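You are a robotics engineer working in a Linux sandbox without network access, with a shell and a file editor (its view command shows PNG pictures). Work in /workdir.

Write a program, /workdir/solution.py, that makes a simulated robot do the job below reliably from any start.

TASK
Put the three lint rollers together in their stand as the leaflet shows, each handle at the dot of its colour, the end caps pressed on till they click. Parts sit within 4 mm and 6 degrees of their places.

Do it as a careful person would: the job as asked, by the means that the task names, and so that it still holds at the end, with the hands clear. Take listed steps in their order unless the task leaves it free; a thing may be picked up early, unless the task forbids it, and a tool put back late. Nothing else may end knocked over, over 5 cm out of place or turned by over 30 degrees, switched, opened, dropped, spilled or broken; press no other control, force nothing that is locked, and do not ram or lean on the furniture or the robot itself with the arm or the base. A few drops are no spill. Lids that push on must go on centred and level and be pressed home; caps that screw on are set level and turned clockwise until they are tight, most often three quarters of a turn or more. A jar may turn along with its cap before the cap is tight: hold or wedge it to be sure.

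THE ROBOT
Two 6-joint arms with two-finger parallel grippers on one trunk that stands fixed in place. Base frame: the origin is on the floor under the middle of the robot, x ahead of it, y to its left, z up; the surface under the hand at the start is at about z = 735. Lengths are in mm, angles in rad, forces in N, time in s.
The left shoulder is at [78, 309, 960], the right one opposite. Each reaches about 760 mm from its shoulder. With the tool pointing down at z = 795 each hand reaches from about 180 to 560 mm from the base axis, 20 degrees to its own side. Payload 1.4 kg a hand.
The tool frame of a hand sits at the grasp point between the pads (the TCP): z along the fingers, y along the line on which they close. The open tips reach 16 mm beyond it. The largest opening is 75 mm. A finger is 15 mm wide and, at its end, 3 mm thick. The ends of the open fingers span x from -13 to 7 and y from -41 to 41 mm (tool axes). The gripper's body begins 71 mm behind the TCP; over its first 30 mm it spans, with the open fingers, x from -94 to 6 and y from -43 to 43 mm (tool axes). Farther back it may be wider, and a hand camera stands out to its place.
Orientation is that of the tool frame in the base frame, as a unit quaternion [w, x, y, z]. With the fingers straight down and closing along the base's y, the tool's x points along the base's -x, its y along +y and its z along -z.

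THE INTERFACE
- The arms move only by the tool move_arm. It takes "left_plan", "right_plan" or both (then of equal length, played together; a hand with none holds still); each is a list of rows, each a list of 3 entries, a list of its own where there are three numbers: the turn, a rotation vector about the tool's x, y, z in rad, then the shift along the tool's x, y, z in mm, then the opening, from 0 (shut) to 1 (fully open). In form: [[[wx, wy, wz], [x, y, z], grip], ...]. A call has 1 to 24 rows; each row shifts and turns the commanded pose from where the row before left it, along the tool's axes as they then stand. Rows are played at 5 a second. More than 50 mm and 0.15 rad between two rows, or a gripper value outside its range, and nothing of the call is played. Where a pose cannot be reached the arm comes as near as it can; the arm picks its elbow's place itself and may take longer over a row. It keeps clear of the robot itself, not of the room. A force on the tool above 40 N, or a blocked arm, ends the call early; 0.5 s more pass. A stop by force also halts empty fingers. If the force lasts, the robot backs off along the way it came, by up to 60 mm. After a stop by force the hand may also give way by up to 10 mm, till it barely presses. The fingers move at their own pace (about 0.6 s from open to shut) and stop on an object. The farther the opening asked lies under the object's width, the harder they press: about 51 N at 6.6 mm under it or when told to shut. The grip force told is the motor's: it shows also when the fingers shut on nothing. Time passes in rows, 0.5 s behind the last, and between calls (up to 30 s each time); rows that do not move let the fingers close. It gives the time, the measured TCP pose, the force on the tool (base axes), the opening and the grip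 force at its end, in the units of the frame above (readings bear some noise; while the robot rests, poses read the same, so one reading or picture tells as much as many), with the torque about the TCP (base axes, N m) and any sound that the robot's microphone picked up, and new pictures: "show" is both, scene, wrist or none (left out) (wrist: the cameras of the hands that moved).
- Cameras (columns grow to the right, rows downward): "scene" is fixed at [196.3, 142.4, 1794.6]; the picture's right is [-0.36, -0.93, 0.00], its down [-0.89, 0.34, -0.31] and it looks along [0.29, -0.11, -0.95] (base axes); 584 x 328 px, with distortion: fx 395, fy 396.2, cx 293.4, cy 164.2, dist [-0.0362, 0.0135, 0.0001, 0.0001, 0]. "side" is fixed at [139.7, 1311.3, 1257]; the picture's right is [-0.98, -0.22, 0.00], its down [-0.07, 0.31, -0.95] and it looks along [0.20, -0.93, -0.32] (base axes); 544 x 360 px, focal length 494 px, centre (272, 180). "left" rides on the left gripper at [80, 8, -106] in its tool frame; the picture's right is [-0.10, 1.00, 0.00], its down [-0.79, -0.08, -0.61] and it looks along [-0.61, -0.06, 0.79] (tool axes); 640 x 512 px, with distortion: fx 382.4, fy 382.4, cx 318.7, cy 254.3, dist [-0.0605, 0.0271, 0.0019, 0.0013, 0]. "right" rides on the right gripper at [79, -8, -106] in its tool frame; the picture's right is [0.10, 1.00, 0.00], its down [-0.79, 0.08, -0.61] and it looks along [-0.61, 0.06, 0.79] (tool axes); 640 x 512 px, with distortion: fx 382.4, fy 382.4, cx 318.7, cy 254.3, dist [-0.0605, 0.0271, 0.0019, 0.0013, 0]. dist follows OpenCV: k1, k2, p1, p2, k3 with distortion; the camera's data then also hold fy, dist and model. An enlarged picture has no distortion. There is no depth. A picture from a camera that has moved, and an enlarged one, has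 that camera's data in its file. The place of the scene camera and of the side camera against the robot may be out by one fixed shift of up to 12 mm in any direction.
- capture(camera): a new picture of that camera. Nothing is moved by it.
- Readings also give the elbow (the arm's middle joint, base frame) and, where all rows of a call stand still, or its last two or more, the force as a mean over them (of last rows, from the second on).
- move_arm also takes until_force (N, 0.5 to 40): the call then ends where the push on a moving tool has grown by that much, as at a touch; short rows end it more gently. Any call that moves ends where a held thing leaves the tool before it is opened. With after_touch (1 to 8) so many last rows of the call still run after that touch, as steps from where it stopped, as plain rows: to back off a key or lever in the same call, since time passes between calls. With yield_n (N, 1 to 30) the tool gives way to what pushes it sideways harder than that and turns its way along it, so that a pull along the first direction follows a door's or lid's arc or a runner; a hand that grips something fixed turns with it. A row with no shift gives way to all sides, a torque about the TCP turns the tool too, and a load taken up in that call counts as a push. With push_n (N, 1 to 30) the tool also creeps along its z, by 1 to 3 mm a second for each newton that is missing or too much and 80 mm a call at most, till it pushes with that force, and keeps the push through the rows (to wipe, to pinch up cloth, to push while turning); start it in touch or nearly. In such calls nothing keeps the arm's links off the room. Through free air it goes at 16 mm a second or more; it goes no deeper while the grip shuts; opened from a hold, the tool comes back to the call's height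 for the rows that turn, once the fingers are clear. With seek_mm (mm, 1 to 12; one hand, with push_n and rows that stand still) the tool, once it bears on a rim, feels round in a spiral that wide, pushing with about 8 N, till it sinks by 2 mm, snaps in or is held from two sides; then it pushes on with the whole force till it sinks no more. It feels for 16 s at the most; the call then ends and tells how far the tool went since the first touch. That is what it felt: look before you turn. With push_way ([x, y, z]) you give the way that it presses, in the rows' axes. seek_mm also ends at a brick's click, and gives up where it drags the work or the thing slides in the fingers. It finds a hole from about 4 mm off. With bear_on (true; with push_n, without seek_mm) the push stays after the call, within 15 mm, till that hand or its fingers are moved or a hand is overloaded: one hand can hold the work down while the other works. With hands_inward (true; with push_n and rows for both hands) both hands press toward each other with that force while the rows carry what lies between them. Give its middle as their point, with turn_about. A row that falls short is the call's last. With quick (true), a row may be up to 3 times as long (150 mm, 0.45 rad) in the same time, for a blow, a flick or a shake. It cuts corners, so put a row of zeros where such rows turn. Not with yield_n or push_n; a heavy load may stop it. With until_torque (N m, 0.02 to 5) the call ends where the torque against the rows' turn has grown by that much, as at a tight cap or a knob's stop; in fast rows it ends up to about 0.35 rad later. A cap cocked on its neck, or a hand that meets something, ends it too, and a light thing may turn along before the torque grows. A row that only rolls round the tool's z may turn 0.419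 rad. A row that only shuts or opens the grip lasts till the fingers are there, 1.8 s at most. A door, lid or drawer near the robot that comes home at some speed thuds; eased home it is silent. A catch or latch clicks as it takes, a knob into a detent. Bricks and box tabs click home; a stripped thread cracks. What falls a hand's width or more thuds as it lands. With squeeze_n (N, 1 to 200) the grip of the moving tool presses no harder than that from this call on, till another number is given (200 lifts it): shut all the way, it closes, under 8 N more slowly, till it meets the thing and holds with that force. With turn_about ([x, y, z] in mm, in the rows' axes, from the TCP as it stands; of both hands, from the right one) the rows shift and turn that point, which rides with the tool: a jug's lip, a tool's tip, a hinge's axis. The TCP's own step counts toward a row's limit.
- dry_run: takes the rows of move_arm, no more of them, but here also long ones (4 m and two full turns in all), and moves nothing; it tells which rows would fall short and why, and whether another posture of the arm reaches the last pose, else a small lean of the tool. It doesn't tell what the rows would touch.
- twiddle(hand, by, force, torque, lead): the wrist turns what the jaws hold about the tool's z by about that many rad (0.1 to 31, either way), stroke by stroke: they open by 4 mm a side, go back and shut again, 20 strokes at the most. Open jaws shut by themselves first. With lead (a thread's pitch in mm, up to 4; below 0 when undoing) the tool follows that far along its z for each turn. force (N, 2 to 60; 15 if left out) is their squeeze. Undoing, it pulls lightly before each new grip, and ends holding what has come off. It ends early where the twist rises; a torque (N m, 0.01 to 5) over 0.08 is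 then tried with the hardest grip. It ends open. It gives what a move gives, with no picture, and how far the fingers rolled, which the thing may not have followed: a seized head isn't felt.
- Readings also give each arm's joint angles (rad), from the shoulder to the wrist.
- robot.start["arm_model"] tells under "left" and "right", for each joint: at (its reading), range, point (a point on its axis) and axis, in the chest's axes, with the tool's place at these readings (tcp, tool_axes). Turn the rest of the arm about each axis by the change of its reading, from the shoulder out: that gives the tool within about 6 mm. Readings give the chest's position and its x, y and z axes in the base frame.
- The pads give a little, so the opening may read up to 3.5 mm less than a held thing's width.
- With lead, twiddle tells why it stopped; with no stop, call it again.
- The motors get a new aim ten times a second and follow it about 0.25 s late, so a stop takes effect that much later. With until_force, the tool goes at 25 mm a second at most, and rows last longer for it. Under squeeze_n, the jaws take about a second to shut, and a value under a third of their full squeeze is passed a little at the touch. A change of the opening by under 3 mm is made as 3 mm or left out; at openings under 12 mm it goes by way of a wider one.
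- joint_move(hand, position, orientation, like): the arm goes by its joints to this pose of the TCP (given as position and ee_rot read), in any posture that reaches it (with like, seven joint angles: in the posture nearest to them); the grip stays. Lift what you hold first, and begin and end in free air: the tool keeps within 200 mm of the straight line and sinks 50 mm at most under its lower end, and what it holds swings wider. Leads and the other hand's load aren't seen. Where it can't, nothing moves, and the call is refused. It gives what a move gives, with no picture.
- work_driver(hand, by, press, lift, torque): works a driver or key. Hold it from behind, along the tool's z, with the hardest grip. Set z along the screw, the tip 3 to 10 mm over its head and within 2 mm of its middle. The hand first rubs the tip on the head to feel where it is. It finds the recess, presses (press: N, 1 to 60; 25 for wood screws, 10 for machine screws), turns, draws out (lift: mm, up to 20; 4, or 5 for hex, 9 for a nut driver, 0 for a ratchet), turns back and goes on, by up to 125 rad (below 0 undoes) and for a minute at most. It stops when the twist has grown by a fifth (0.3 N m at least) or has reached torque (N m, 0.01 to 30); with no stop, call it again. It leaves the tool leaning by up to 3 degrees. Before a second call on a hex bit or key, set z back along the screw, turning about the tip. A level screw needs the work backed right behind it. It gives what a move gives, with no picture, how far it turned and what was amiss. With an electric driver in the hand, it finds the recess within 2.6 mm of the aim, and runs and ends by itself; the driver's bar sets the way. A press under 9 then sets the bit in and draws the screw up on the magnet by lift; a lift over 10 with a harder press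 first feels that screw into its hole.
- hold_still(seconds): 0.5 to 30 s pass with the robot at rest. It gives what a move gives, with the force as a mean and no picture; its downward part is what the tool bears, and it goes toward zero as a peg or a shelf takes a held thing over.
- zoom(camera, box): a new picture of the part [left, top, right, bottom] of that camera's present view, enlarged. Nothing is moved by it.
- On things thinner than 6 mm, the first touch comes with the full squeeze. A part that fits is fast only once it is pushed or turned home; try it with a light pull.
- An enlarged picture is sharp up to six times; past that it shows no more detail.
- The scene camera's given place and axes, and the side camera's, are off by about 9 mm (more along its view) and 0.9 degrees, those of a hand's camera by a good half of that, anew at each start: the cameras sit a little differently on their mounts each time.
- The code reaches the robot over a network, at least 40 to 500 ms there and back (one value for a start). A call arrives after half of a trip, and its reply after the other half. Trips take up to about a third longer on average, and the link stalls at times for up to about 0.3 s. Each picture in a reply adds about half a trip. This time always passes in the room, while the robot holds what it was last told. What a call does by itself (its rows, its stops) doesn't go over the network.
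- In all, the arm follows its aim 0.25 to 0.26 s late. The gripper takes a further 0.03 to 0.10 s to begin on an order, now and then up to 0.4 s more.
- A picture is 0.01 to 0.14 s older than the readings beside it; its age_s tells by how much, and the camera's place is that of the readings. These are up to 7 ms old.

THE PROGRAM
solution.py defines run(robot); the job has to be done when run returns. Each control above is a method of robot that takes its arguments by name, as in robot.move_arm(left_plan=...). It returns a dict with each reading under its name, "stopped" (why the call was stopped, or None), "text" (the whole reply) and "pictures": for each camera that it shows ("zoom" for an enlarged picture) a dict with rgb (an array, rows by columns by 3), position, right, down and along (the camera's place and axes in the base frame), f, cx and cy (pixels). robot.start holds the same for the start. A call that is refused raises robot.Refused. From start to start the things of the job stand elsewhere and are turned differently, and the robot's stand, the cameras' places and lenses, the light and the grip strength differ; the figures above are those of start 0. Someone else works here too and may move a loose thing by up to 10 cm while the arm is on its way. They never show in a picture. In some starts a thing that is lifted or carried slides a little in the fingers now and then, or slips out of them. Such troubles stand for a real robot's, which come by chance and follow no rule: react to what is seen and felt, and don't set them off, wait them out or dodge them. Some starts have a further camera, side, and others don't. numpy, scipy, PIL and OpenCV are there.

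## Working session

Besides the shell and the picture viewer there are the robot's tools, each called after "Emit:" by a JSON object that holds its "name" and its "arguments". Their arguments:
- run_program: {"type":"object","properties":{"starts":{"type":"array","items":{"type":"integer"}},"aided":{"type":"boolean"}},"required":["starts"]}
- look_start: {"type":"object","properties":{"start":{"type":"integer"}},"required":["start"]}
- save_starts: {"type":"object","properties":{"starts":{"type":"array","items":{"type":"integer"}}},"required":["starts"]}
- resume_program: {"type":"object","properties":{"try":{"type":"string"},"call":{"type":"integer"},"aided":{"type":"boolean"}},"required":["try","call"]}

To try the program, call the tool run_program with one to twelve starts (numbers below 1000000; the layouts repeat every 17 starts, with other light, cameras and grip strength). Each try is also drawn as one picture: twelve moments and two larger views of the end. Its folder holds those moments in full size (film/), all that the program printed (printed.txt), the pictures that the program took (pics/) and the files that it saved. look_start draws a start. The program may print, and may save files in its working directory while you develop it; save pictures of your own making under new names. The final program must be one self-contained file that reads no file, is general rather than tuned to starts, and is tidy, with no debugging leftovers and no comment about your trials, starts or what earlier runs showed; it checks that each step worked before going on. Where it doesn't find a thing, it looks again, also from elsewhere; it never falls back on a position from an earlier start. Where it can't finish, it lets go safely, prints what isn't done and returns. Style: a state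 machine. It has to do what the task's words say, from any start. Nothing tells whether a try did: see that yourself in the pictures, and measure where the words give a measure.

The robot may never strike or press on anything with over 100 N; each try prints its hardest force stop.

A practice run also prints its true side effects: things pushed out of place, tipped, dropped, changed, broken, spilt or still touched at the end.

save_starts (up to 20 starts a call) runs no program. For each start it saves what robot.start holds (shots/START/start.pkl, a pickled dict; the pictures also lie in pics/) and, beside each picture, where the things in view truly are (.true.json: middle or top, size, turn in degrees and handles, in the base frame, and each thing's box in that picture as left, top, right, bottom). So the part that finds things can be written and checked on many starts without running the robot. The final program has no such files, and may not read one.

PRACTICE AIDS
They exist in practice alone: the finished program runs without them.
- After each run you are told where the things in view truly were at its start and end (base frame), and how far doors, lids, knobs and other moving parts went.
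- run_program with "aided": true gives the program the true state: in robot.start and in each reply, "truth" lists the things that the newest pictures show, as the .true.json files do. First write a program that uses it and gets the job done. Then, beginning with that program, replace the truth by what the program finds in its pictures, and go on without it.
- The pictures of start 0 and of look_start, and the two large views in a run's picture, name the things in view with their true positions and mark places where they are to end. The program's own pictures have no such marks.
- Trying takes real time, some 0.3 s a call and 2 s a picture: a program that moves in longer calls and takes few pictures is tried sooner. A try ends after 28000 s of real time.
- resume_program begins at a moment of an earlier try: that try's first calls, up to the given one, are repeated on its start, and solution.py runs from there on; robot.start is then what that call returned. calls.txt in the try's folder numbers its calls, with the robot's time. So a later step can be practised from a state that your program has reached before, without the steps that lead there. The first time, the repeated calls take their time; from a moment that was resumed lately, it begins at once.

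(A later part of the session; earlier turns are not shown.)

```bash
sub(L,"'survey choose calibrate fetch raise_handle lift set_down insert seat check recover finish search press turn_round give_up stand_up'","'survey choose calibrate fetch raise_handle lift set_down put_back insert seat check recover finish search press give_up inspect'")
sub(L,"state(r,JOB.arm,'  watch');side(r,P,z)","state(r,JOB.arm,'  watch')\n    if os.path.exists('/workdir/tmp/zoom'): side(r,P,z)")
sub(L,"JOB.place(h.kind,JOB.socket,0)","JOB.place(0)")
sub(L,"JOB.place(h.kind,JOB.socket,min(z,KINDS[h.kind].mouth))","JOB.place(min(z,KINDS[h.kind].mouth))")
sub(L,"SNAP=('choose','insert','seat','recover','press','check')","SNAP=('choose','insert','seat','recover','press','check','survey')")
sub(L,"def find_class(s,m,n): return globals()[n] if n in('Job',","def find_class(s,m,n): return globals()[n] if n in('Plan','Job',")
sub('/workdir/dev/off.py',"n in('Job',","n in('Plan','Job',")
s=open(L).read()
s=s.replace("_settle=Rig.settle","""_plan=Planner.plan
def plan(self):
    t=time.process_time();p=_plan(self);say('   plan',name_of(self.rig,self.part),np.round(self.part.middle),p.merit,p.arm and p.arm.name,'' if p.grasp is None else 'pitch %.0f yaw %.0f'%(np.degrees(np.arctan2(-p.grasp[2,0],-p.grasp[2,2])),np.degrees(heading(p.grasp[:3,1]))-90),'' if p.rest is None else np.round(p.rest[:3,3]),'cpu',time.process_time()-t);return p
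Planner.plan=plan
_settle=Rig.settle""")
open(L,'w').write(s)
EOF
python3 dev/build.py; cat > dev/plans.py <<'EOF'
# offline: plan every part of every layout from the true poses, in order
exec(open('/workdir/dev/off.py').read())
def true_job(s):
    class R: Refused=KeyError
    r=R();r.start=pickle.load(open(f'/workdir/shots/{s}/start.pkl','rb'));job=Job(r);rig=job.rig;seen={}
    for f in glob.glob(f'/workdir/shots/{s}/pics/*.true.json'):
        for t in json.load(open(f))['things']: seen[(t['name'],tuple(t['centre']))]=t
    other=[]
    for t in seen.values():
        k,T=true_pose(t)
        if 'lint roller leaflet' in t['name']: k,T='leaflet',pose(rot((t['yaw']+90)*DEG*UP),[*t['centre'][:2],735])
        if k is None:
            if 'leaflet' not in t['name']: other.append(box(*[np.linspace(c-e/2,c+e/2,4) for c,e in zip(t['centre'],np.minimum(t['size'],60))]))
            continue
        p=[p for p in rig.parts if p.kind==k and p.lost][0];p.T=T;p.lost=False
        if k!='leaflet': rig.sightings.append((k,T if k=='handle' else pose(p=p.middle)))
    rig.clutter=np.vstack(other+[np.zeros((0,3))]);return job
if __name__=='__main__':
  for s in map(int,sys.argv[1:]):
    job=true_job(s);rig=job.rig;out=[];t=time.time()
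    for step,kind in enumerate(STEPS):
        parts=sorted([p for p in job.loose(kind) if not p.lost],key=lambda p:np.linalg.norm(p.middle-job.stand.middle))
        for k,part in enumerate(parts):
            if len(job.rollers[k])!=step: continue
            job.part,job.socket=part,k;p=job.planner().plan();d=lambda p:'NONE' if p.arm is None else f'{p.arm.name[0]}{p.merit:.0f}/p{np.degrees(np.arctan2(-p.grasp[2,0],-p.grasp[2,2])):.0f}'
            txt=d(p)
            if p.merit<20 or p.rest is not None: txt+=str(part.middle[:2].astype(int))
            if p.rest is not None: part.T=p.rest;txt+='>'+d(job.planner().plan())
            out.append(txt);part.T=job.place(KINDS[kind].seat);job.rollers[k].append(part)
    print(s,f'{time.time()-t:.0f}s',' '.join(out),flush=True)
EOF
export OMP_NUM_THREADS=1; (python3 dev/plans.py 0 1 2 3 4 5 6 7 8 > tmp/p1.txt 2>&1 &  python3 dev/plans.py 9 10 11 12 13 14 15 16 > tmp/p2.txt 2>&1; wait); cat tmp/p1.txt tmp/p2.txt | cut -c1-260
```

```text
1665 lines
0 6s l46/p8 l42/p15 l40/p15 l43/p35 l45/p35 l46/p25 l44/p35 r36/p55 l44/p45 l39/p35 l40/p25 l37/p45
1 9s l48/p-0 l42/p15 l47/p-0 l45/p25 l45/p25 l45/p25 l45/p25 l44/p25 l42/p45 l40/p25 l39/p25 l40/p25
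2 5s l35/p15 l45/p8 l42/p15 l45/p35 l38/p45 l44/p45 l44/p45 l43/p35 r42/p55 l38/p25 l39/p35 l39/p35
3 7s l45/p8 l44/p8 l41/p15 l35/p15 l46/p25 l45/p25 l46/p25 l43/p25 r43/p55 l38/p35 l40/p25 l40/p25
4 8s l31/p8 l41/p15 l40/p15 l45/p25 l45/p25 l45/p25 l46/p25 l45/p25 l45/p25 l39/p15 l40/p25 l40/p25
5 11s l34/p-0 l50/p-10 l49/p-10 l42/p15 l46/p25 l36/p8 l44/p25 l43/p25 l44/p25 l36/p25 l37/p25 l38/p25
6 9s l42/p-0 l45/p-0 l44/p8 l44/p25 l44/p25 l46/p25 l46/p25 l43/p25 l42/p25 l40/p25 l40/p25 l40/p25
7 6s l31/p15 l45/p8 l37/p25 l45/p25 l45/p35 l44/p35 l46/p25 l42/p35 r34/p55 l40/p25 l40/p25 l39/p35
8 8s l46/p-0 l45/p8 l45/p8 l46/p25 l45/p25 l46/p25 l46/p25 l42/p35 r45/p35 l40/p25 l39/p35 l39/p35
9 10s l52/p-10 l49/p-10 l47/p-0 l43/p25 l45/p25 l45/p25 l45/p25 l44/p25 r44/p45 l39/p25 l40/p25 l40/p25
10 7s l45/p8 l44/p8 l41/p15 l45/p25 l44/p25 l44/p35 l45/p25 l45/p25 l44/p25 l40/p25 l39/p25 l40/p25
11 11s l52/p-10 l52/p-10 l48/p-10 l42/p15 r32/p55 l45/p25 l34/p15 l45/p25 r45/p35 l38/p25 l38/p25 NONE[ 199 -252]
12 11s l44/p-10 l49/p-10 l47/p-0 l44/p25 l30/p15 l44/p25 l46/p25 l44/p25 l43/p35 l39/p25 l40/p25 NONE[ 204 -103]
13 11s l39/p-10 l51/p-10 l47/p-0 l43/p25 l46/p25 l44/p25 l46/p25 l44/p25 r44/p45 l37/p25 l40/p25 NONE[197 -13]
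14 11s l41/p-10 l50/p-10 l52/p-10 l44/p25 r37/p35 l29/p-20 l45/p25 l44/p25 r45/p25 l40/p25 NONE[186 -10] l39/p35
15 8s l44/p8 l45/p8 l45/p-0 l45/p25 l46/p25 l46/p25 l43/p35 l45/p25 l45/p35 l40/p25 l40/p25 l40/p25
16 13s l52/p-10 l48/p-0 l48/p-10 r45/p25 l46/p25 l30/p-20 r38/p55 r43/p35 l44/p25 r40/p25 NONE[212  41] l40/p25
```

```bash
cd /workdir && wc -l src/* dev/* && cat src/a_head.py src/b_shapes.py
```

```text
    95 src/a_head.py
   194 src/b_shapes.py
   179 src/c_vision.py
   225 src/d_model.py
   350 src/e_rig.py
   191 src/f_plan.py
   431 src/g_job.py
    44 dev/base0.py
     6 dev/build.py
   163 dev/calfit.py
    30 dev/dims.py
     8 dev/fake.py
   206 dev/ffit.py
    28 dev/k0.py
   178 dev/kfit.py
    45 dev/kin0.py
     2 dev/lib.py
   148 dev/log.py
    14 dev/lst.py
    16 dev/m1.py
    15 dev/mont.py
     7 dev/off.py
    30 dev/plans.py
     7 dev/show.py
     4 dev/show.sh
     6 dev/sub.py
    25 dev/tools.py
    64 dev/vis0.py
    15 dev/x1.py
    38 dev/x2.py
    34 dev/x3.py
    19 dev/x4.py
    17 dev/x5.py
     9 dev/x6.py
    13 dev/x7.py
    10 dev/x8.py
  2866 total
"""Puts three lint rollers together in their stand: handles, spools, refills, end caps.

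Every part is found and followed by fitting its known shape to the edges in the pictures.
One Kalman filter holds the places of the parts and the errors of the arms and cameras.
Lengths are in mm; poses are 4 x 4 matrices; a twist is (shift, rotation vector).
"""
import collections
import contextlib
import functools
import itertools
import re

import cv2
import numpy as np
from scipy.linalg import block_diag, eigvalsh
from scipy.spatial import ConvexHull
from scipy.spatial.transform import Rotation

TABLE = 735.0
AREA = ((160, 830), (-340, 660))
OPEN = 75.0
STEPS = ("handle", "spool", "refill", "cap")
UP = np.array([0.0, 0.0, 1.0])
DOWN = np.diag([-1.0, 1.0, -1.0])
DEG = np.pi / 180
RNG = np.random.default_rng(0)


# ---------------------------------------------------------------- geometry

def rot(vector):
    return cv2.Rodrigues(np.asarray(vector, float))[0]


def rotvec(matrix):
    return Rotation.from_matrix(matrix).as_rotvec()


def pose(R=np.eye(3), p=(0, 0, 0)):
    T = np.eye(4)
    T[:3, :3], T[:3, 3] = R, p
    return T


def shift(x=0.0, y=0.0, z=0.0):
    return pose(p=(x, y, z))


def twist(d):
    return pose(rot(d[3:]), d[:3])


def untwist(T):
    return np.r_[T[:3, 3], rotvec(T[:3, :3])]


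def inv(T):
    return pose(T[:3, :3].T, -T[:3, :3].T @ T[:3, 3])


def apply(T, X):
    return np.asarray(X, float) @ T[:3, :3].T + T[:3, 3]


def adjoint(T):
    R = T[:3, :3]
    return np.block([[R, np.cross(T[:3, 3], R.T).T], [np.zeros((3, 3)), R]])


def unit(v):
    return v / (np.linalg.norm(v, axis=-1, keepdims=True) + 1e-12)


def angle_between(a, b):
    return np.arccos(np.clip(unit(a) @ unit(b), -1, 1))


def turn_onto(a, b):
    """The shortest rotation that takes direction a to direction b."""
    return rot(unit(np.cross(a, b)) * angle_between(a, b))


def heading(v):
    return np.arctan2(v[1], v[0])


def tool_axes(yaw, pitch):
    """Jaws closing level; the fingers lean from straight down by pitch toward the heading yaw."""
    return rot(yaw * UP) @ rot([0, -pitch, 0]) @ DOWN


def spread(mm, degrees):
    """Covariance of a twist from its standard deviations."""
    return np.diag(np.r_[np.broadcast_to(mm, 3), np.broadcast_to(degrees, 3) * DEG] ** 2)


# ---------------------------------------------------------------- shapes

class Solid:
    """A convex piece."""

    def __init__(self, points):
        hull = ConvexHull(points)
        self.points = np.asarray(points, float)[hull.vertices]
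        self.planes = hull.equations[np.unique(hull.equations.round(4), axis=0, return_index=True)[1]]
        self.centre = self.points.mean(0)
        self.radius = np.linalg.norm(self.points - self.centre, axis=1).max()

    def gap(self, X):
        """How near the nearest of these points is, up to 50 mm."""
        X = X[((X - self.centre) ** 2).sum(1) < (self.radius + 50) ** 2]
        return (X @ self.planes[:, :3].T + self.planes[:, 3]).max(1).min(initial=50)

    def hides(self, X, eye, margin):
        """Which points the piece, grown by margin, hides from the eye."""
        hidden = np.zeros(len(X), bool)
        near = np.linalg.norm(np.cross(unit(X - eye), self.centre - eye), axis=1) < self.radius + abs(margin)
        if near.any():
            a = X[near] @ self.planes[:, :3].T + self.planes[:, 3] - margin
            b = self.planes[:, :3] @ eye + self.planes[:, 3] - margin
            t = a / (a - b + 1e-12)
            enter = np.where(a > 0, t, 0).max(1)
            leave = np.where(b > 0, t, 1).min(1)
            hidden[near] = (enter < leave) & ~((a > 0) & (b > 0)).any(1)
        return hidden

    def outline(self, eye, step):
        """Points and directions along the silhouette."""
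        rays = (self.points - eye) @ turn_onto(UP, self.centre - eye + 1e-3)
        flat = (1000 * rays[:, :2] / np.maximum(rays[:, 2:], 1)).astype(np.float32)
        corners = self.points[cv2.convexHull(flat, returnPoints=False)[:, 0]]
        return polyline(np.vstack([corners, corners[:1]]), step)


class Shape:
    """Convex pieces, and further edges (rims, marks) that lie on them."""

    def __init__(self, solids, marks=(), step=2.5):
        self.solids = [Solid(points) for points in solids]
        self.marks, self.steps = list(marks), np.broadcast_to(step, len(solids))
        self.points = np.vstack([solid.points for solid in self.solids])
        self.centre = (self.points.min(0) + self.points.max(0)) / 2
        self.radius = np.linalg.norm(self.points - self.centre, axis=1).max()

    def cloud(self):
        """Points spread over the surface."""
        gap = np.clip(self.steps[0], 5, 10)
        clouds = []
        for solid in self.solids:
            spans = zip(solid.points.min(0), solid.points.max(0))
            grid = box(*(np.linspace(low, high, 2 + int((high - low) / gap)) for low, high in spans))
            depth = grid @ solid.planes[:, :3].T + solid.planes[:, 3]
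            near = np.abs(depth.max(1)) < gap / 2
            clouds.append((grid - solid.planes[depth.argmax(1), :3] * depth.max(1)[:, None])[near])
        return np.vstack(clouds)

    def edges(self, eye):
        lines = [solid.outline(eye, step) for solid, step in zip(self.solids, self.steps)] + self.marks
        X, D = (np.vstack(column) for column in zip(*lines))
        seen = ~self.hides(X, eye, -0.15)
        return X[seen], D[seen]

    def hides(self, X, eye, margin):
        return np.any([solid.hides(X, eye, margin) for solid in self.solids], 0)

    def gap(self, X, T):
        """How near the nearest of these points is to the shape at the pose T, up to 50 mm."""
        X = X[((X - apply(T, self.centre)) ** 2).sum(1) < (self.radius + 50) ** 2]
        X = apply(inv(T), X)
        return min(solid.gap(X) for solid in self.solids)


def polyline(corners, step):
    corners = np.asarray(corners, float)
    legs = np.diff(corners, axis=0)
    run = np.r_[0, np.cumsum(np.linalg.norm(legs, axis=1))]
    count = max(2, int(run[-1] / step))
    at = (np.arange(count) + 0.5) * run[-1] / count
    leg = np.searchsorted(run, at) - 1
    return corners[leg] + unit(legs[leg]) * (at - run[leg])[:, None], unit(legs[leg])


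def circle(radius, z, count=40, x=0.0, y=0.0):
    a = np.arange(count) * 2 * np.pi / count
    return np.column_stack([x + radius * np.cos(a), y + radius * np.sin(a), np.full(count, float(z))])


def rim(radius, z, count=24, x=0.0, y=0.0):
    """A level ring, run the same way round as an outline; a hole's has a negative radius and runs the other way."""
    return circle(abs(radius), z, count, x, y), np.cross(circle(np.sign(radius), 0, count), UP)


def lathe(*profile):
    return np.vstack([circle(radius, z) for radius, z in profile])


def box(x, y, z):
    return np.array(list(itertools.product(x, y, z)), float)


def rounded_box(half_x, half_y, low, high, radius):
    ball = np.vstack([circle(radius * np.cos(a), radius * np.sin(a), 16) for a in np.linspace(-1, 1, 9) * np.pi / 2])
    core = box((radius - half_x, half_x - radius), (radius - half_y, half_y - radius), (low + radius, high - radius))
    return (core[:, None] + ball).reshape(-1, 3)


def rectangle(x, y, z, half_x, half_y, gap, step):
    """The four sides of a level rectangle, less a gap at each corner; a hole's has a negative half_x."""
    corners = np.array([(1, 1, 0), (1, -1, 0), (-1, -1, 0), (-1, 1, 0), (1, 1, 0)]) * (half_x, half_y, 0) + (x, y, z)
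    return [polyline([a + gap * unit(b - a), b - gap * unit(b - a)], step) for a, b in zip(corners, corners[1:])]


# Each part's frame lies in the middle of its underside as it stands in the finished roller.
STAND_TOP, SOCKET_XS, SOCKET_Y, DOT_Y = 46.0, (-72.0, 0.0, 72.0), 8.0, -24.7
HANDLE_LENGTH, COLLAR_TOP = 170.0, 82.0
SPOOL_HEIGHT, FLANGE_TOP, REFILL_HEIGHT, CAP_HEIGHT = 79.0, 3.0, 75.0, 13.0


def stand_shape():
    marks = rectangle(0, 0, STAND_TOP, 110, 42.1, 1, 8)
    for x in SOCKET_XS:
        marks += rectangle(x, SOCKET_Y, STAND_TOP, -13.7, 9.7, 3, 3) + [rim(7.8, STAND_TOP, 20, x, DOT_Y)]
    return Shape([box((-110, 110), (-42.1, 42.1), (0, STAND_TOP))], marks, 12)


def handle_shape():
    tip = lathe((4, HANDLE_LENGTH - 10), (4, HANDLE_LENGTH - 0.8), (3.2, HANDLE_LENGTH))
    return Shape([rounded_box(12.8, 9, 0, 80.5, 5), rounded_box(18, 9, 75.5, 81.8, 2.9),
                  lathe((4, 81), (4, HANDLE_LENGTH - 9)), tip], step=(2.5, 2.5, 2.5, 0.7))


def spool_shape(fl=2.6, r=11.5, ch=1.2, b=4.5, R=18.9):
    return Shape([lathe((R, 0), (R, fl)), lathe((r, fl - 1), (r, SPOOL_HEIGHT - ch), (r - ch, SPOOL_HEIGHT))],
                 [rim(-b, SPOOL_HEIGHT, 16)])


def refill_shape(R=19, b=12.3, ch=.3):
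    return Shape([lathe((R - ch, 0), (R, ch), (R, REFILL_HEIGHT - ch), (R - ch, REFILL_HEIGHT))],
                 [rim(R - ch, REFILL_HEIGHT, 32), rim(-b, REFILL_HEIGHT)])


def cap_shape(R=17.85, h=13, ch=.3):
    return Shape([lathe((R - ch, 0), (R, ch), (R, h - ch), (R - ch, h))], [rim(R - ch, h, 32)])


def leaflet_shape():
    return Shape([np.vstack([box((-75, -71), (-210, 210), [0]), box((73, 77), (-210, 210), [263])])], step=12)


SHAPES = {"stand": stand_shape(), "leaflet": leaflet_shape(), "handle": handle_shape(), "spool": spool_shape(),
          "refill": refill_shape(), "cap": cap_shape()}
ROUND = ("spool", "refill", "cap")
TRUNK = Shape([box((20, 160), (-435, 435), (795, 888))], step=10)    # the front of the slab that carries the arms

# How each kind may rest on the table, and the turns (degrees) at which it is searched for.
LYING = np.array([[0.0, 0, 1], [1, 0, 0], [0, 1, 0]])
RESTS = {"stand": [(np.eye(4), np.arange(0, 360, 6))], "leaflet": [(np.eye(4), (-6, -3, 0, 3, 6))],
         "handle": [(pose(LYING, (-85, 0, 9)), np.arange(0, 360, 7.5))],
         "spool": [(np.eye(4), [0])], "refill": [(np.eye(4), [0])], "cap": [(np.eye(4), [0])]}
SEARCH_DOUBT = {"stand": (3, 3), "leaflet": (8, 2), "handle": (3, 3), "spool": (3, 0), "refill": (3, 0), "cap": (3, 0)}
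SWATCHES = {"stand": box(SOCKET_XS, [DOT_Y], [STAND_TOP]), "handle": box([0], [0], (25, 40, 55))}


@functools.lru_cache(None)
def hand_shape(opening, whole=True):
    """Both fingers with their slides, and for the whole hand the rack, wrist and camera, in the tool frame."""
    solids = []
    for s in (-1, 1):
        def section(z, far, thick):
            return box((far, 6), s * (opening / 2 + np.array([0, thick])), [z])
        solids += [np.vstack([section(16, -5, 3), section(-10, -28.5, 7.8)]),
                   np.vstack([section(-10, -28.5, 7.8), section(-33, -50, 19)]),
                   np.vstack([section(-33, -50, 19), section(-46, -94, 27), section(-54, -94, 27)])]
    if whole:
        solids += [box((-94, 6), (-43, 43), (-101, -54)), box((-94, 6), (-50, 50), (-260, -101)),
                   box((6, 98), (-24, 24), (-126, -88))]
    return Shape(solids)


def finger_edges(opening):
    """The edges of the open fingers that the hand's own camera sees against the background."""
    lines = []
    for s in (-1, 1):
        for corners, step in (([(-30.3, 0.8, -12), (-7.8, -0.1, 13)], 2.4), ([(5.7, 0.3, 16), (5.7, 1.1, 16)], 0.2),
                              ([(6, 3.3, 14), (6, 5.8, 0), (6, 7.1, -8), (6, 9.6, -16), (6, 13.1, -24)], 2.0)):
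            X, D = polyline((np.array(corners) + (0, opening / 2, 0)) * (1, s, 1), step)
            lines.append((X, s * D))
    return tuple(np.vstack(column) for column in zip(*lines))
```

```bash
cd /workdir && cat src/f_plan.py
```

```text
# ---------------------------------------------------------------- planning

# height: where on its axis the part is pinched; width: how thick it is there; mouth and seat: the heights at
# which its underside meets its support and comes to rest, over the stand's foot or the handle's.
Kind = collections.namedtuple("Kind", "height width opening squeeze mouth seat")
KINDS = {"handle": Kind(142, 8, 30, 200, STAND_TOP, 8),
         "spool": Kind(56, 23, 50, 25, HANDLE_LENGTH, COLLAR_TOP),
         "refill": Kind(50, 38, 62, 12, COLLAR_TOP + SPOOL_HEIGHT, COLLAR_TOP + FLANGE_TOP),
         "cap": Kind(8.5, 36, 56, 30, HANDLE_LENGTH, COLLAR_TOP + SPOOL_HEIGHT)}
# Points of the tool: where the pads take a thing, where they take a low one, and where a loosely held rod turns.
PAD, TIP, PIVOT = (-3, 0, 2), (0, 0, 11), (-6, 0, 11)

# grasp: the tool's pose that takes the part; rest: where it is put on the table, if not straight on the stand.
Plan = collections.namedtuple("Plan", "merit arm grasp rest")
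NO_PLAN = Plan(-np.inf, None, None, None)


def best(options):
    """The option whose first entry, its merit, is the highest."""
    return max(options, key=lambda option: option[0], default=NO_PLAN)


def turned(part, T, angle):
    """The pose T turned about the vertical through the part's middle."""
    middle = apply(T, part.shape.centre)
    return shift(*middle) @ pose(rot(angle * UP)) @ shift(*-middle) @ T


class Planner:
    """Finds how to bring one part from where it is to its place."""

    def __init__(self, rig, part, place):
        self.rig, self.part, self.kind, self.place = rig, part, KINDS[part.kind], place
        self.cloud = rig.obstacles(part)

    def merit(self, arm, poses, opening):
        """How well these tool poses suit the arm, by the room its joints and its hand have."""
        if arm.margin(arm.inverse(poses[0])) < -0.1:
            return -np.inf
        margin = min(arm.margin(arm.solve(T, 1)) for T in poses)
        hand = hand_shape(opening)
        heights = apply(poses[0], hand.points)[:, 2] - TABLE
        if margin < 0.06 or heights[hand.points[:, 2] < 0].min() < 6:
            return -np.inf
        gap, unknown = (min(hand.gap(cloud, T) for T in poses) for cloud in (self.cloud, self.rig.clutter))
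        if gap < 4:
            return -np.inf
        aside = angle_between(poses[0][:3, 1], np.cross(UP, (poses[0] - arm.mount)[:3, 3])) / DEG
        return min(margin, 0.2) * 50 + min(margin, 0.45) * 20 + min(gap, 20) + 0.7 * np.clip(unknown, -20, 15) - 0.08 * aside

    def tool_at(self, T, yaw, pitch):
        """The tool's pose that pinches the part when that has the pose T."""
        point = apply(T, (0, 0, self.kind.height))
        low = self.part.kind in ("handle", "cap") or point[2] < TABLE + 25
        return pose(tool_axes(yaw, pitch * DEG), point) @ inv(shift(*(TIP if low else PAD)))

    def grasps(self, arm, T):
        """For each way of holding the part, the merit and the tool's pose that take it best from the pose T."""
        if abs(T[2, 2]) > 0.9:
            groups = [heading((T - arm.mount)[:3, 3]) + np.array([0, -15, 15, -30, 30, -50, 50, -70, 70, -95, 95]) * DEG]
        else:
            groups = [[heading(T[:3, 2])], [heading(-T[:3, 2])]]
        found = []
        for yaws, pitch in itertools.product(groups, (-35, -20, -10, 0, 8, 15, 25, 35, 45, 55)):
            tools = [self.tool_at(T, yaw, pitch) for yaw in yaws]
            found.append(best((self.merit(arm, [tool, shift(z=35) @ tool, tool @ shift(z=-65)], self.kind.opening), tool)
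                              for tool in tools))
        return [option for option in found if option[0] > -np.inf]

    def put(self, arm, hold, T, lift, turns):
        """The merit and the best of these turns of the pose T, for a tool that has the pose hold on the part."""
        options = []
        for turn in turns:
            tool = turned(self.part, T, turn * DEG) @ hold
            options.append((self.merit(arm, [tool, shift(z=lift) @ tool, tool @ shift(z=-60)], self.kind.width + 16), turn))
        return best(options)

    def put_on(self, arm, hold):
        """The merit and the turn for the part's place on the stand."""
        turns = range(0, 360, 180 if self.part.kind == "handle" else 15)
        merit, turn = self.put(arm, hold, self.place(self.kind.seat), self.kind.mouth + 28 - self.kind.seat, turns)
        pitch = np.arctan2(-hold[2, 0], -hold[2, 2]) / DEG
        return merit - 0.15 * abs(pitch - 25) if -25 < pitch < 62 else -np.inf, turn

    def raising(self, arm, tool, T):
        """Joint angles that raise a lying handle's rod with its butt on the table, till it hangs as its socket needs it."""
        butt, pivot, rod = apply(T, (0, 0, 5)) - 4 * UP, apply(tool, PIVOT), T[:3, 2]
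        across, pitch = np.cross(rod, UP), np.arcsin(tool[:3, 2] @ rod) / DEG
        top = self.place(STAND_TOP + 35)
        leans = [lean for lean, side in itertools.product(range(25, 60, 5), (1, -1))
                 if arm.margin(arm.solve(self.tool_at(top, heading(side * top[:3, 1]), lean), 1)) > 0.2]
        if not leans or tool[:3, 0] @ rod > 0:
            return None

        def waypoint(angle, tilt, drag):
            raised = shift(*(butt - (5 * angle * DEG + drag) * rod)) @ pose(rot(across * angle * DEG)) @ shift(*-butt)
            at = pose(rot(across * tilt * DEG) @ tool[:3, :3], apply(raised, pivot)) @ inv(shift(*PIVOT))
            q = arm.solve(at, 2)
            clear = min(self.part.shape.gap(self.cloud, raised @ T), hand_shape(8).gap(self.cloud, at)) > 6
            return q if clear and arm.margin(q) > 0.04 else None

        for last, drag in sorted(itertools.product(range(-10, 35, 5), range(0, 150, 30)), key=lambda way: 8 * way[0] + way[1]):
            path = []
            for k in np.linspace(1, 0.1, 7):
                path.insert(0, waypoint(k * min(last + 90 - leans[0], 80), k * k * (last - pitch), k * drag))
                if path[0] is None:
                    break
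            else:
                return path
        return None

    def direct(self, T):
        """The best plan that takes the part from the pose T straight to the stand."""
        plans = []
        for arm in self.rig.arms:
            grasps = self.grasps(arm, T)
            if self.part.kind == "handle":
                grasps = sorted(((merit - 25 * tool[:3, 2] @ T[:3, 2], tool) for merit, tool in grasps), key=lambda g: -g[0])
                plans += itertools.islice((Plan(merit, arm, tool, None) for merit, tool in grasps
                                           if self.raising(arm, tool, T)), 1)
            elif T[2, 2] > 0.9:
                pairs = [(merit, self.put_on(arm, inv(T) @ tool)[0], tool) for merit, tool in grasps]
                plans += [Plan(0.7 * min(a, b) + 0.3 * max(a, b), arm, tool, None) for a, b, tool in pairs]
        return best(plans)

    def free_spots(self, count):
        """Clear places on the table, between those where things have been found."""
        cloud = np.vstack([self.cloud, self.rig.clutter])
        ends = np.array([T[:2, 3] for _, T in self.rig.sightings])[RNG.integers(len(self.rig.sightings), size=(400, 2))]
        spots = ends[:, 0] + RNG.random((400, 1)) * (ends[:, 1] - ends[:, 0])
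        room = np.array([np.linalg.norm(cloud[:, :2] - spot, axis=1).min() for spot in spots])
        far = np.max([np.linalg.norm(spots - arm.mount[:2, 3], axis=1) for arm in self.rig.arms], 0)
        chosen = []
        for k in np.argsort(0.15 * far - np.minimum(room, 75)):
            if len(chosen) < count and room[k] > 32 and all(np.linalg.norm(spots[k] - other) > 40 for other in chosen):
                chosen.append(spots[k])
        return chosen

    def resting(self, R, spot):
        """The pose of the part on the table with these axes and its middle over this spot."""
        return pose(R, [*(spot - (R @ self.part.shape.centre)[:2]), TABLE - (self.part.shape.points @ R[2]).min()])

    def rests(self):
        """Poses on the table from which the part is easy to take."""
        part = self.part
        if part.kind != "handle":
            return [self.resting(turn_onto(part.pose[:3, 2], UP) @ part.pose[:3, :3], spot) for spot in self.free_spots(6)]
        cloud = np.vstack([self.cloud, self.rig.clutter])
        homes = [T @ pose(rot(np.pi * UP * (T[2, 1] * part.pose[2, 1] < 0))) for kind, T in self.rig.sightings if kind == "handle"]
        return [T for T in homes[:3] if part.shape.gap(cloud, T) > 12]

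    def carry(self, grasps, T, turns):
        """The best plan that moves the part to the pose T on the table, turned by one of these angles."""
        plans = []
        for arm, merit, tool in grasps:
            other, turn = self.put(arm, inv(self.part.pose) @ tool, T, 35, turns)
            plans.append(Plan(min(merit, other), arm, tool, turned(self.part, T, turn * DEG)))
        return best(plans)

    def plan(self):
        """Straight to the stand where that goes well, else by way of a better place or posture on the table."""
        part = self.part
        direct = self.direct(part.pose)
        if direct.merit > 14:
            return direct
        grasps = [(arm, merit, tool) for arm in self.rig.arms for merit, tool in self.grasps(arm, part.pose)]
        grasps = sorted(grasps, key=lambda grasp: -grasp[1])
        enough = max(direct.merit, 0) + 5
        for T in self.rests() * bool(grasps):
            plan = self.carry(grasps, T, [0] if part.kind == "handle" else range(0, 360, 20))
            if plan.merit > (enough if direct.arm else -20) and self.direct(plan.rest).merit > enough:
                return plan
        if direct.merit > -np.inf or part.upright or not grasps:
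            return direct
        return self.turn_round(grasps)

    def turn_round(self, grasps):
        """The plan that turns a lying part as far as it can toward the heading at which it is easiest to take."""
        part, cloud = self.part, np.vstack([self.cloud, self.rig.clutter])
        for aside in (0, 30, -30, 60, -60, 90, -90):
            for spot in self.free_spots(8):
                way = (spot - self.rig.arms[0].mount[:2, 3]) * (1 if part.kind == "handle" else -1)
                turn = heading(way) + aside * DEG - heading(part.pose[:3, 2])
                T = self.resting(rot(turn * UP) @ part.pose[:3, :3], spot)
                if np.cos(turn) < 0.8 and part.shape.gap(cloud, T) > 15:
                    plan = self.carry(grasps, T, [0])
                    if plan.merit > 0:
                        return plan
        return NO_PLAN
```

```bash
cd /workdir && cat src/g_job.py
```

```text
# ---------------------------------------------------------------- the job

class Job:
    """The state machine. Each state is a method that returns the next one; a Trouble leads to recover."""

    PATIENCE = 6    # failures after which a part is given up

    def __init__(self, robot):
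        self.rig = Rig(robot)
        self.stand, self.leaflet = self.rig.parts[:2]
        self.rollers = [[], [], []]
        self.arm, self.part, self.socket, self.plan = self.rig.arms[0], None, None, NO_PLAN
        self.turn = self.way_up = None
        self.clicked = False
        self.troubles = 0

    def run(self, state):
        while state:
            try:
                state = state()
            except (Trouble, self.rig.robot.Refused) as trouble:
                print("Trouble:", trouble)
                self.troubles += 1
                state = self.recover if self.troubles < 30 else self.give_up

    # ---- what is known

    @property
    def kind(self):
        return KINDS[self.part.kind]

    def planner(self):
        return Planner(self.rig, self.part, self.place)

    def loose(self, kind):
        return [part for part in self.rig.parts if part.kind == kind and not any(part in roller for roller in self.rollers)]

    def socket_of(self, handle):
        """The socket whose dot has the handle's colour."""
        handles = [part for part in self.rig.parts if part.kind == "handle" and part.tints is not None]
        tints = np.array([part.tints.mean(0) for part in handles])
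        orders = itertools.permutations(range(3), len(handles))
        return min(orders, key=lambda order: np.abs(tints - self.stand.tints[list(order)]).sum())[handles.index(handle)]

    def place(self, height):
        """The upright pose of the present part at this height over its support's foot."""
        T = self.stand.pose @ shift(SOCKET_XS[self.socket], SOCKET_Y, height)
        if self.part.kind != "handle":
            T[:3, 3] = apply(self.rollers[self.socket][0].pose, (0, 0, height))
        return T

    def height(self):
        """How high the part's underside is over its support's foot."""
        return (self.part.pose - self.place(0))[2, 3]

    def holding(self):
        return self.arm.held is not None and -4 < self.arm.opening - self.kind.width < 3

    def look(self, others=()):
        """Follows these things and the held part in a picture from the hand."""
        rig, arm, part = self.rig, self.arm, self.part
        if not self.holding():
            raise Trouble(f"the {part.kind} has slipped out of the fingers")
        view = rig.capture(arm)
        seen = {other: rig.see(view, arm.camera, other) for other in others}
        if rig.see(view, arm.camera, part) is False:
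            self.find_in_hand(view, range(-40, 41, 10))
        return seen

    def find_in_hand(self, view, angles):
        """Finds a part that has turned or slid between the fingers."""
        rig, arm, part = self.rig, self.arm, self.part
        before, pivot, fits = part.T, shift(*apply(part.T, (0, 0, self.kind.height))), []
        for angle in angles:
            part.T = pivot @ pose(rot([0, angle * DEG, 0])) @ inv(pivot) @ before
            doubt = part.about(arm.pose @ pivot, (4, 0.7, 4), (2, 5, 2)) + spread((0, 0, 5), (0, 0, 10))
            fits.append(Fit(view, rig.visible(view, arm.camera, part), inv(arm.camera.pose) @ part.pose, doubt))
        fit = max(fits, key=lambda fit: fit.good * (fit.count * fit.share - 0.3 * fit.surprise))
        part.T = arm.camera.T @ fit.T if fit.good else before
        if not fit.good:
            raise Trouble(f"the {part.kind} is not seen in the fingers")
        rig.filter.forget(part.at, fit.cov)
        rig.take_in(arm.camera, part, fit)

    def let_go(self):
        """Opens the fingers and draws them back."""
        rig, arm, part = self.rig, self.arm, self.part
        rig.set_opening(arm, self.kind.width + 16)
        rig.filter.attach(part, rig.world)
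        arm.held = None
        rig.back_off(arm, -60 * arm.pose[:3, 2])

    # ---- states: finding and choosing

    def survey(self):
        """Takes stock from above, with the arms out of the way."""
        rig = self.rig
        for arm in rig.arms:
            rig.park(arm)
        view = rig.overview(box(np.arange(*AREA[0], 20), np.arange(*AREA[1], 20), (TABLE, TABLE + 80)))
        for part in rig.parts:
            if not part.lost and part.parent is rig.world and part is not self.leaflet:
                part.lost = rig.see(view, rig.scene, part) is False
        for part in rig.parts:
            if part.lost:
                rig.find(rig.whole_scene() if part is self.leaflet else view, rig.scene, part)
        rig.note_clutter(view)
        return self.choose

    def search(self):
        """Looks for what is not seen from above with the cameras of the hands."""
        rig, part = self.rig, self.stand if self.stand.lost else self.part
        spots = box((330, 480, 630), (-200, 0, 200, 400, 550), [TABLE])
        for spot in sorted(spots, key=lambda spot: np.linalg.norm(spot - part.middle)):
            arm = rig.arms[int(spot[1] < 0)]
            if arm.held:
                continue
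            self.arm = arm
            if not (arm.calibrated or self.stand.lost):
                return self.calibrate
            rig.park(rig.other(arm))
            if rig.vantage(arm, spot, 380, 20 * part.failures - 20):
                rig.find(rig.capture(arm), arm.camera, part)
                if not part.lost:
                    return self.choose
        part.failures += 2
        return self.survey if self.stand.failures < self.PATIENCE else self.give_up

    def choose(self):
        """Picks the next part in the leaflet's order, and plans how to move it."""
        rig = self.rig
        if self.stand.lost:
            return self.search
        for arm in rig.arms:
            if arm.held:
                self.arm = arm
                return self.put_back if self.part.failures % 2 == 0 or self.plan.rest is not None else self.insert
        for step, kind in enumerate(STEPS):
            parts = [part for part in self.loose(kind) if part.failures < self.PATIENCE]
            sockets = [socket for socket, roller in enumerate(self.rollers) if len(roller) == step]
            if parts and sockets:
                break
        else:
            return self.inspect
        if self.part not in parts or self.plan.rest is None or self.part.lost:
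            self.part = min(parts, key=lambda part: (part.lost, part.failures, np.linalg.norm(part.middle - self.stand.middle)))
        if self.part.lost:
            return self.search
        self.socket = self.socket_of(self.part) if kind == "handle" else sockets[0]
        self.plan = self.planner().plan()
        if self.plan.merit == -np.inf:
            raise Trouble(f"there is no way to take a {kind}")
        self.arm = self.plan.arm
        rig.park(rig.other(self.arm))
        return self.fetch if self.arm.calibrated else self.calibrate

    def calibrate(self):
        """Learns the errors of the arm and its camera from the fingers and the stand."""
        rig, arm, seen = self.rig, self.arm, 0
        rig.park(rig.other(arm))
        arm.grip = 1.0
        for distance, turn in ((420, 0), (340, 15), (340, -15), (480, 10), (380, -25)):
            if rig.vantage(arm, self.stand.middle, distance, turn) and rig.look(arm, [self.stand], fingers=True)[self.stand]:
                rig.look(arm, rig.parts[2:])
                seen += 1
            if seen == 2:
                arm.calibrated = True
                return self.choose
        self.stand.lost = True
        raise Trouble("the hand's camera does not find the stand")

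    # ---- states: taking

    def fetch(self):
        """Closes in on the part, looking at each stage, and pinches it."""
        rig, arm, part, kind = self.rig, self.arm, self.part, self.kind
        hold = inv(part.pose) @ self.plan.grasp
        pad = apply(inv(hold), (0, 0, kind.height))
        low = pad[2] > PAD[2] + 1

        def confirm(others=(), **options):
            if rig.look(arm, [part, *others], **options)[part] is False:
                rig.miss(part)
                raise Trouble(f"a {part.kind} is not where it was")

        arm.grip = kind.opening / OPEN
        if part.kind == "handle" and rig.vantage(arm, part.middle, 280):
            confirm(other for other in self.loose("handle") if other is not part)
        rig.travel(arm, arm.reach(part.pose @ hold @ shift(z=-65)))
        confirm(fingers=True)
        rig.slide(arm, part.pose @ hold @ shift(z=-25), step=15)
        confirm()
        rig.slide(arm, shift(z=3 * low) @ part.pose @ hold, step=5)
        for _ in range(3):
            target = apply(part.pose @ hold, pad)
            rig.settle(arm, pad, target, (2.5, 2.5, 1.2 if low else 4))
            confirm()
            if np.linalg.norm(apply(part.pose @ hold, pad) - target) < 1.5:
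                break
        pivoting = part.kind == "handle" and self.plan.rest is None
        if pivoting:
            self.pinch_lightly()
        else:
            rig.set_opening(arm, 0, rows=6, squeeze_n=kind.squeeze)
        if not -4 < arm.opening - kind.width < 3:
            raise Trouble(f"the fingers did not close on the {part.kind}")
        rig.filter.attach(part, arm)
        arm.held, self.way_up, self.clicked = part, None, False
        part.T = shift(y=-apply(part.T, (0, 0, kind.height))[1]) @ part.T
        rig.filter.loosen(part.at, part.about(arm.pose, 0.5, (1.5, 1, 2)))
        return self.raise_handle if pivoting else self.lift

    def pinch_lightly(self):
        """Takes the rod so lightly that it can turn between the fingers."""
        rig, arm = self.rig, self.arm
        for _ in range(12):
            rig.set_opening(arm, 14, squeeze_n=200)
            rig.set_opening(arm, arm.light_gap, rows=5)
            say('   pinch', arm.light_gap, arm.opening, arm.squeeze)
            if 0.7 <= arm.squeeze <= 1.6:
                return
            arm.light_gap += 0.15 if arm.squeeze > 1.6 else -0.15
        arm.light_gap = Arm.light_gap
        raise Trouble("no light hold on the rod")

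    def raise_handle(self):
        """Lets the handle's weight turn it between the fingers, then holds it fast and sees how it sits."""
        rig, arm, part = self.rig, self.arm, self.part
        self.way_up = [arm.q]
        path = self.planner().raising(arm, arm.pose, part.pose) or self.planner().raising(arm, self.plan.grasp, part.pose)
        if not path:
            raise Trouble("a handle cannot be raised where it lies")
        self.way_up += path
        rig.follow(arm, path, step=12)
        rig.set_opening(arm, 0, rows=5, squeeze_n=200)
        if not self.holding():
            raise Trouble("the handle has slipped out of the fingers")
        self.find_in_hand(rig.capture(arm), range(-100, 1, 10))
        if self.planner().put_on(arm, inv(part.T))[0] == -np.inf:
            part.failures += 1
            return self.put_back
        return self.insert

    def lift(self):
        self.rig.slide(self.arm, shift(z=35) @ self.arm.pose, step=15)
        self.look()
        return self.insert if self.plan.rest is None else self.set_down

    # ---- states: putting

    def set_down(self):
        """Puts the part on the table, where it can be taken anew."""
        rig, arm, part, rest = self.rig, self.arm, self.part, self.plan.rest
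        rig.travel(arm, arm.reach(shift(z=30) @ rest @ inv(part.T)))
        self.look()
        rig.slide(arm, shift(z=-3) @ rest @ inv(part.T), step=5)
        self.let_go()
        part.T = shift(*(part.pose - rest)[:2, 3]) @ rest
        rig.filter.forget(part.at, part.on_table(2, 2))
        part.failures += 0.5
        if rig.look(arm, [part])[part] is False:
            part.lost = True
            raise Trouble(f"the {part.kind} is not where it was put")
        return self.choose

    def put_back(self):
        """Gets rid of a part that cannot be fitted as it is held."""
        rig, arm, part = self.rig, self.arm, self.part
        if self.way_up:
            rig.travel(arm, self.way_up[-1])
            rig.set_opening(arm, 12, rows=1)
            rig.set_opening(arm, arm.light_gap, rows=4)
            rig.follow(arm, self.way_up[::-1], step=12)
            self.let_go()
            part.lost = True
            return self.survey
        planner, grasps = self.planner(), [(arm, np.inf, arm.pose)]
        turns = [0] if part.kind == "handle" else range(0, 360, 20)
        self.plan = best(planner.carry(grasps, T, turns) for T in planner.rests())
        if self.plan.merit == -np.inf:
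            raise Trouble(f"there is no place to put the {part.kind} down")
        return self.set_down

    def insert(self):
        """Lines the part up over its support and feeds it on."""
        rig, arm, part, kind = self.rig, self.arm, self.part, self.kind
        roller = self.rollers[self.socket]
        merit, self.turn = self.planner().put_on(arm, inv(part.T))
        if merit == -np.inf:
            raise Trouble(f"the {part.kind} cannot be brought to its place as it is held")

        def tool(height):
            return turned(part, self.place(height), self.turn * DEG) @ inv(part.T)

        def look():
            seen = self.look([self.stand] + roller)
            return True in seen.values()

        if part.kind == "handle":
            back = unit(tool(0)[:3, 0] * (1, 1, 0)) * max(0, 3.2 * np.arccos(-tool(0)[2, 2]) / DEG - 45)
            rig.travel(arm, arm.reach(shift(*back) @ tool(kind.mouth + 55)))
            if self.look([self.stand])[self.stand] is False:
                self.stand.lost = True
                raise Trouble("the stand is not where it was")
        rig.travel(arm, arm.reach(tool(kind.mouth + 28)))
        if not look() and roller:
            self.stand.lost = True
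            raise Trouble("the roller is not where it was")
        for _ in range(8):
            rig.slide(arm, tool(kind.mouth + 16))
            look()
            foot, drift = part.T[:3, 3], arm.levers(part.T[:3, 3])[:, 1]
            rig.slide(arm, shift(*(9 * drift / drift[2])) @ tool(kind.mouth - 1), step=4)
            look()
            if not rig.settle(arm, foot, self.place(kind.mouth - 1)[:3, 3], (0.6, 0.6, 1), along_shoulder=True):
                rig.travel(arm, arm.reach(tool(kind.mouth + 20)))
                continue
            watch(rig, part.pose[:3, 3], 6)
            rig.nudge(arm, np.eye(6)[1] * (kind.mouth - 11 - self.height()) / drift[2])
            watch(rig, part.pose[:3, 3], 6)
            if self.height() < kind.mouth - 5:
                return self.press if part.kind == "cap" else self.seat
            if roller:
                rig.filter.loosen(roller[0].at, roller[0].slack() / 4)
        raise Trouble(f"the {part.kind} does not go on")

    def press(self):
        """Presses the cap down, harder each time, till it clicks."""
        rig, arm = self.rig, self.arm
        for force in (10, 15, 19, 23, 26, 29, 32, 34):
            rig.sounds.clear()
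            rig.push_down(arm, self.part.T[:3, 3], force)
            say('   push', force, rig.sounds)
            watch(rig, self.part.pose[:3, 3], 6)
            if rig.sounds[-1:] == ["snap"]:
                self.clicked = True
                return self.seat
            if not self.holding() or abs(self.height() - self.kind.seat - 2) > 7:
                break
        raise Trouble("the cap does not click")

    def seat(self):
        """Lowers the part home and lets go."""
        rig, arm, part = self.rig, self.arm, self.part
        if part.kind != "cap":
            home = self.place(self.kind.seat - 5)
            home[:2, 3] = apply(self.stand.pose, (SOCKET_XS[self.socket], SOCKET_Y, 0))[:2]
            rig.slide(arm, turned(part, home, self.turn * DEG) @ inv(part.T), step=6)
        watch(rig, part.pose[:3, 3] + 40 * UP, 6)
        self.let_go()
        return self.check

    # ---- states: checking

    def sits(self, part):
        """Whether the hand's camera sees the part at its height on the stand."""
        rig, arm = self.rig, self.arm
        for distance, turn in ((300, 0), (260, 20), (260, -20)):
            if rig.vantage(arm, self.stand.middle + 70 * UP, distance, turn):
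                others = [other for other in [self.stand] + sum(self.rollers, []) if other is not part]
                if rig.look(arm, others + [part])[part]:
                    say('   sits', part.T[2, 3] - KINDS[part.kind].seat)
                    return abs(part.T[2, 3] - KINDS[part.kind].seat) < 4
        return False

    def check(self):
        """Makes sure that the part has come to rest in its place."""
        rig, part, roller = self.rig, self.part, self.rollers[self.socket]
        part.parent, part.lost = roller[0] if roller else self.stand, False
        part.T = shift(z=self.kind.seat) if roller else shift(SOCKET_XS[self.socket], SOCKET_Y, self.kind.seat)
        rig.filter.forget(part.at, part.slack())
        if roller:
            rig.filter.loosen(roller[0].at, roller[0].slack() / 2)
        sits = self.sits(part)
        if sits and (part.kind != "cap" or (self.clicked and rig.sounds[-1:] != ["pop"])):
            roller.append(part)
            return self.choose
        rig.filter.attach(part, rig.world)
        part.lost, part.failures = not sits, part.failures + 1
        return self.choose if sits else self.survey

    def inspect(self):
        """Looks once more at the top part of each roller, and takes up the work again where one is amiss."""
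        rig = self.rig
        for roller in self.rollers:
            if roller and not self.sits(roller[-1]):
                part = roller.pop()
                rig.filter.attach(part, rig.world)
                part.lost, part.failures = True, part.failures + 1
                return self.survey
        return self.finish

    def recover(self):
        """Gets the hand clear after a step that failed."""
        rig, arm, part = self.rig, self.arm, self.part
        if part is None:
            return self.survey
        part.failures += 1
        over = arm.held and self.socket is not None and np.linalg.norm((part.pose - self.place(0))[:2, 3]) < 25
        if self.holding():
            rig.back_off(arm, UP * (max(0, self.kind.mouth + 25 - self.height()) if over else 25))
            return self.survey
        if arm.held:
            rig.filter.attach(part, rig.world)
            arm.held, part.lost = None, True
        elif arm.opening < self.kind.opening - 2 and arm.pose[2, 3] < TABLE + 200:
            rig.set_opening(arm, self.kind.opening)
        rig.back_off(arm, -50 * arm.pose[:3, 2])
        return self.check if over else self.survey

    def give_up(self):
        """Puts down what is held, as well as it can."""
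        with contextlib.suppress(Trouble, self.rig.robot.Refused):
            if self.holding() and self.put_back() == self.set_down:
                self.set_down()
        return self.finish

    def finish(self):
        """Takes the hands clear and tells what is left to do."""
        for arm in self.rig.arms:
            with contextlib.suppress(Trouble, self.rig.robot.Refused):
                self.rig.park(arm)
        missing = [f"{kind} of roller {k + 1}" for k, roller in enumerate(self.rollers) for kind in STEPS[len(roller):]]
        print("Not done: " + ", ".join(missing) if missing else "All three rollers are together in their stand.")


def run(robot):
    job = Job(robot)
    job.run(job.survey)
```

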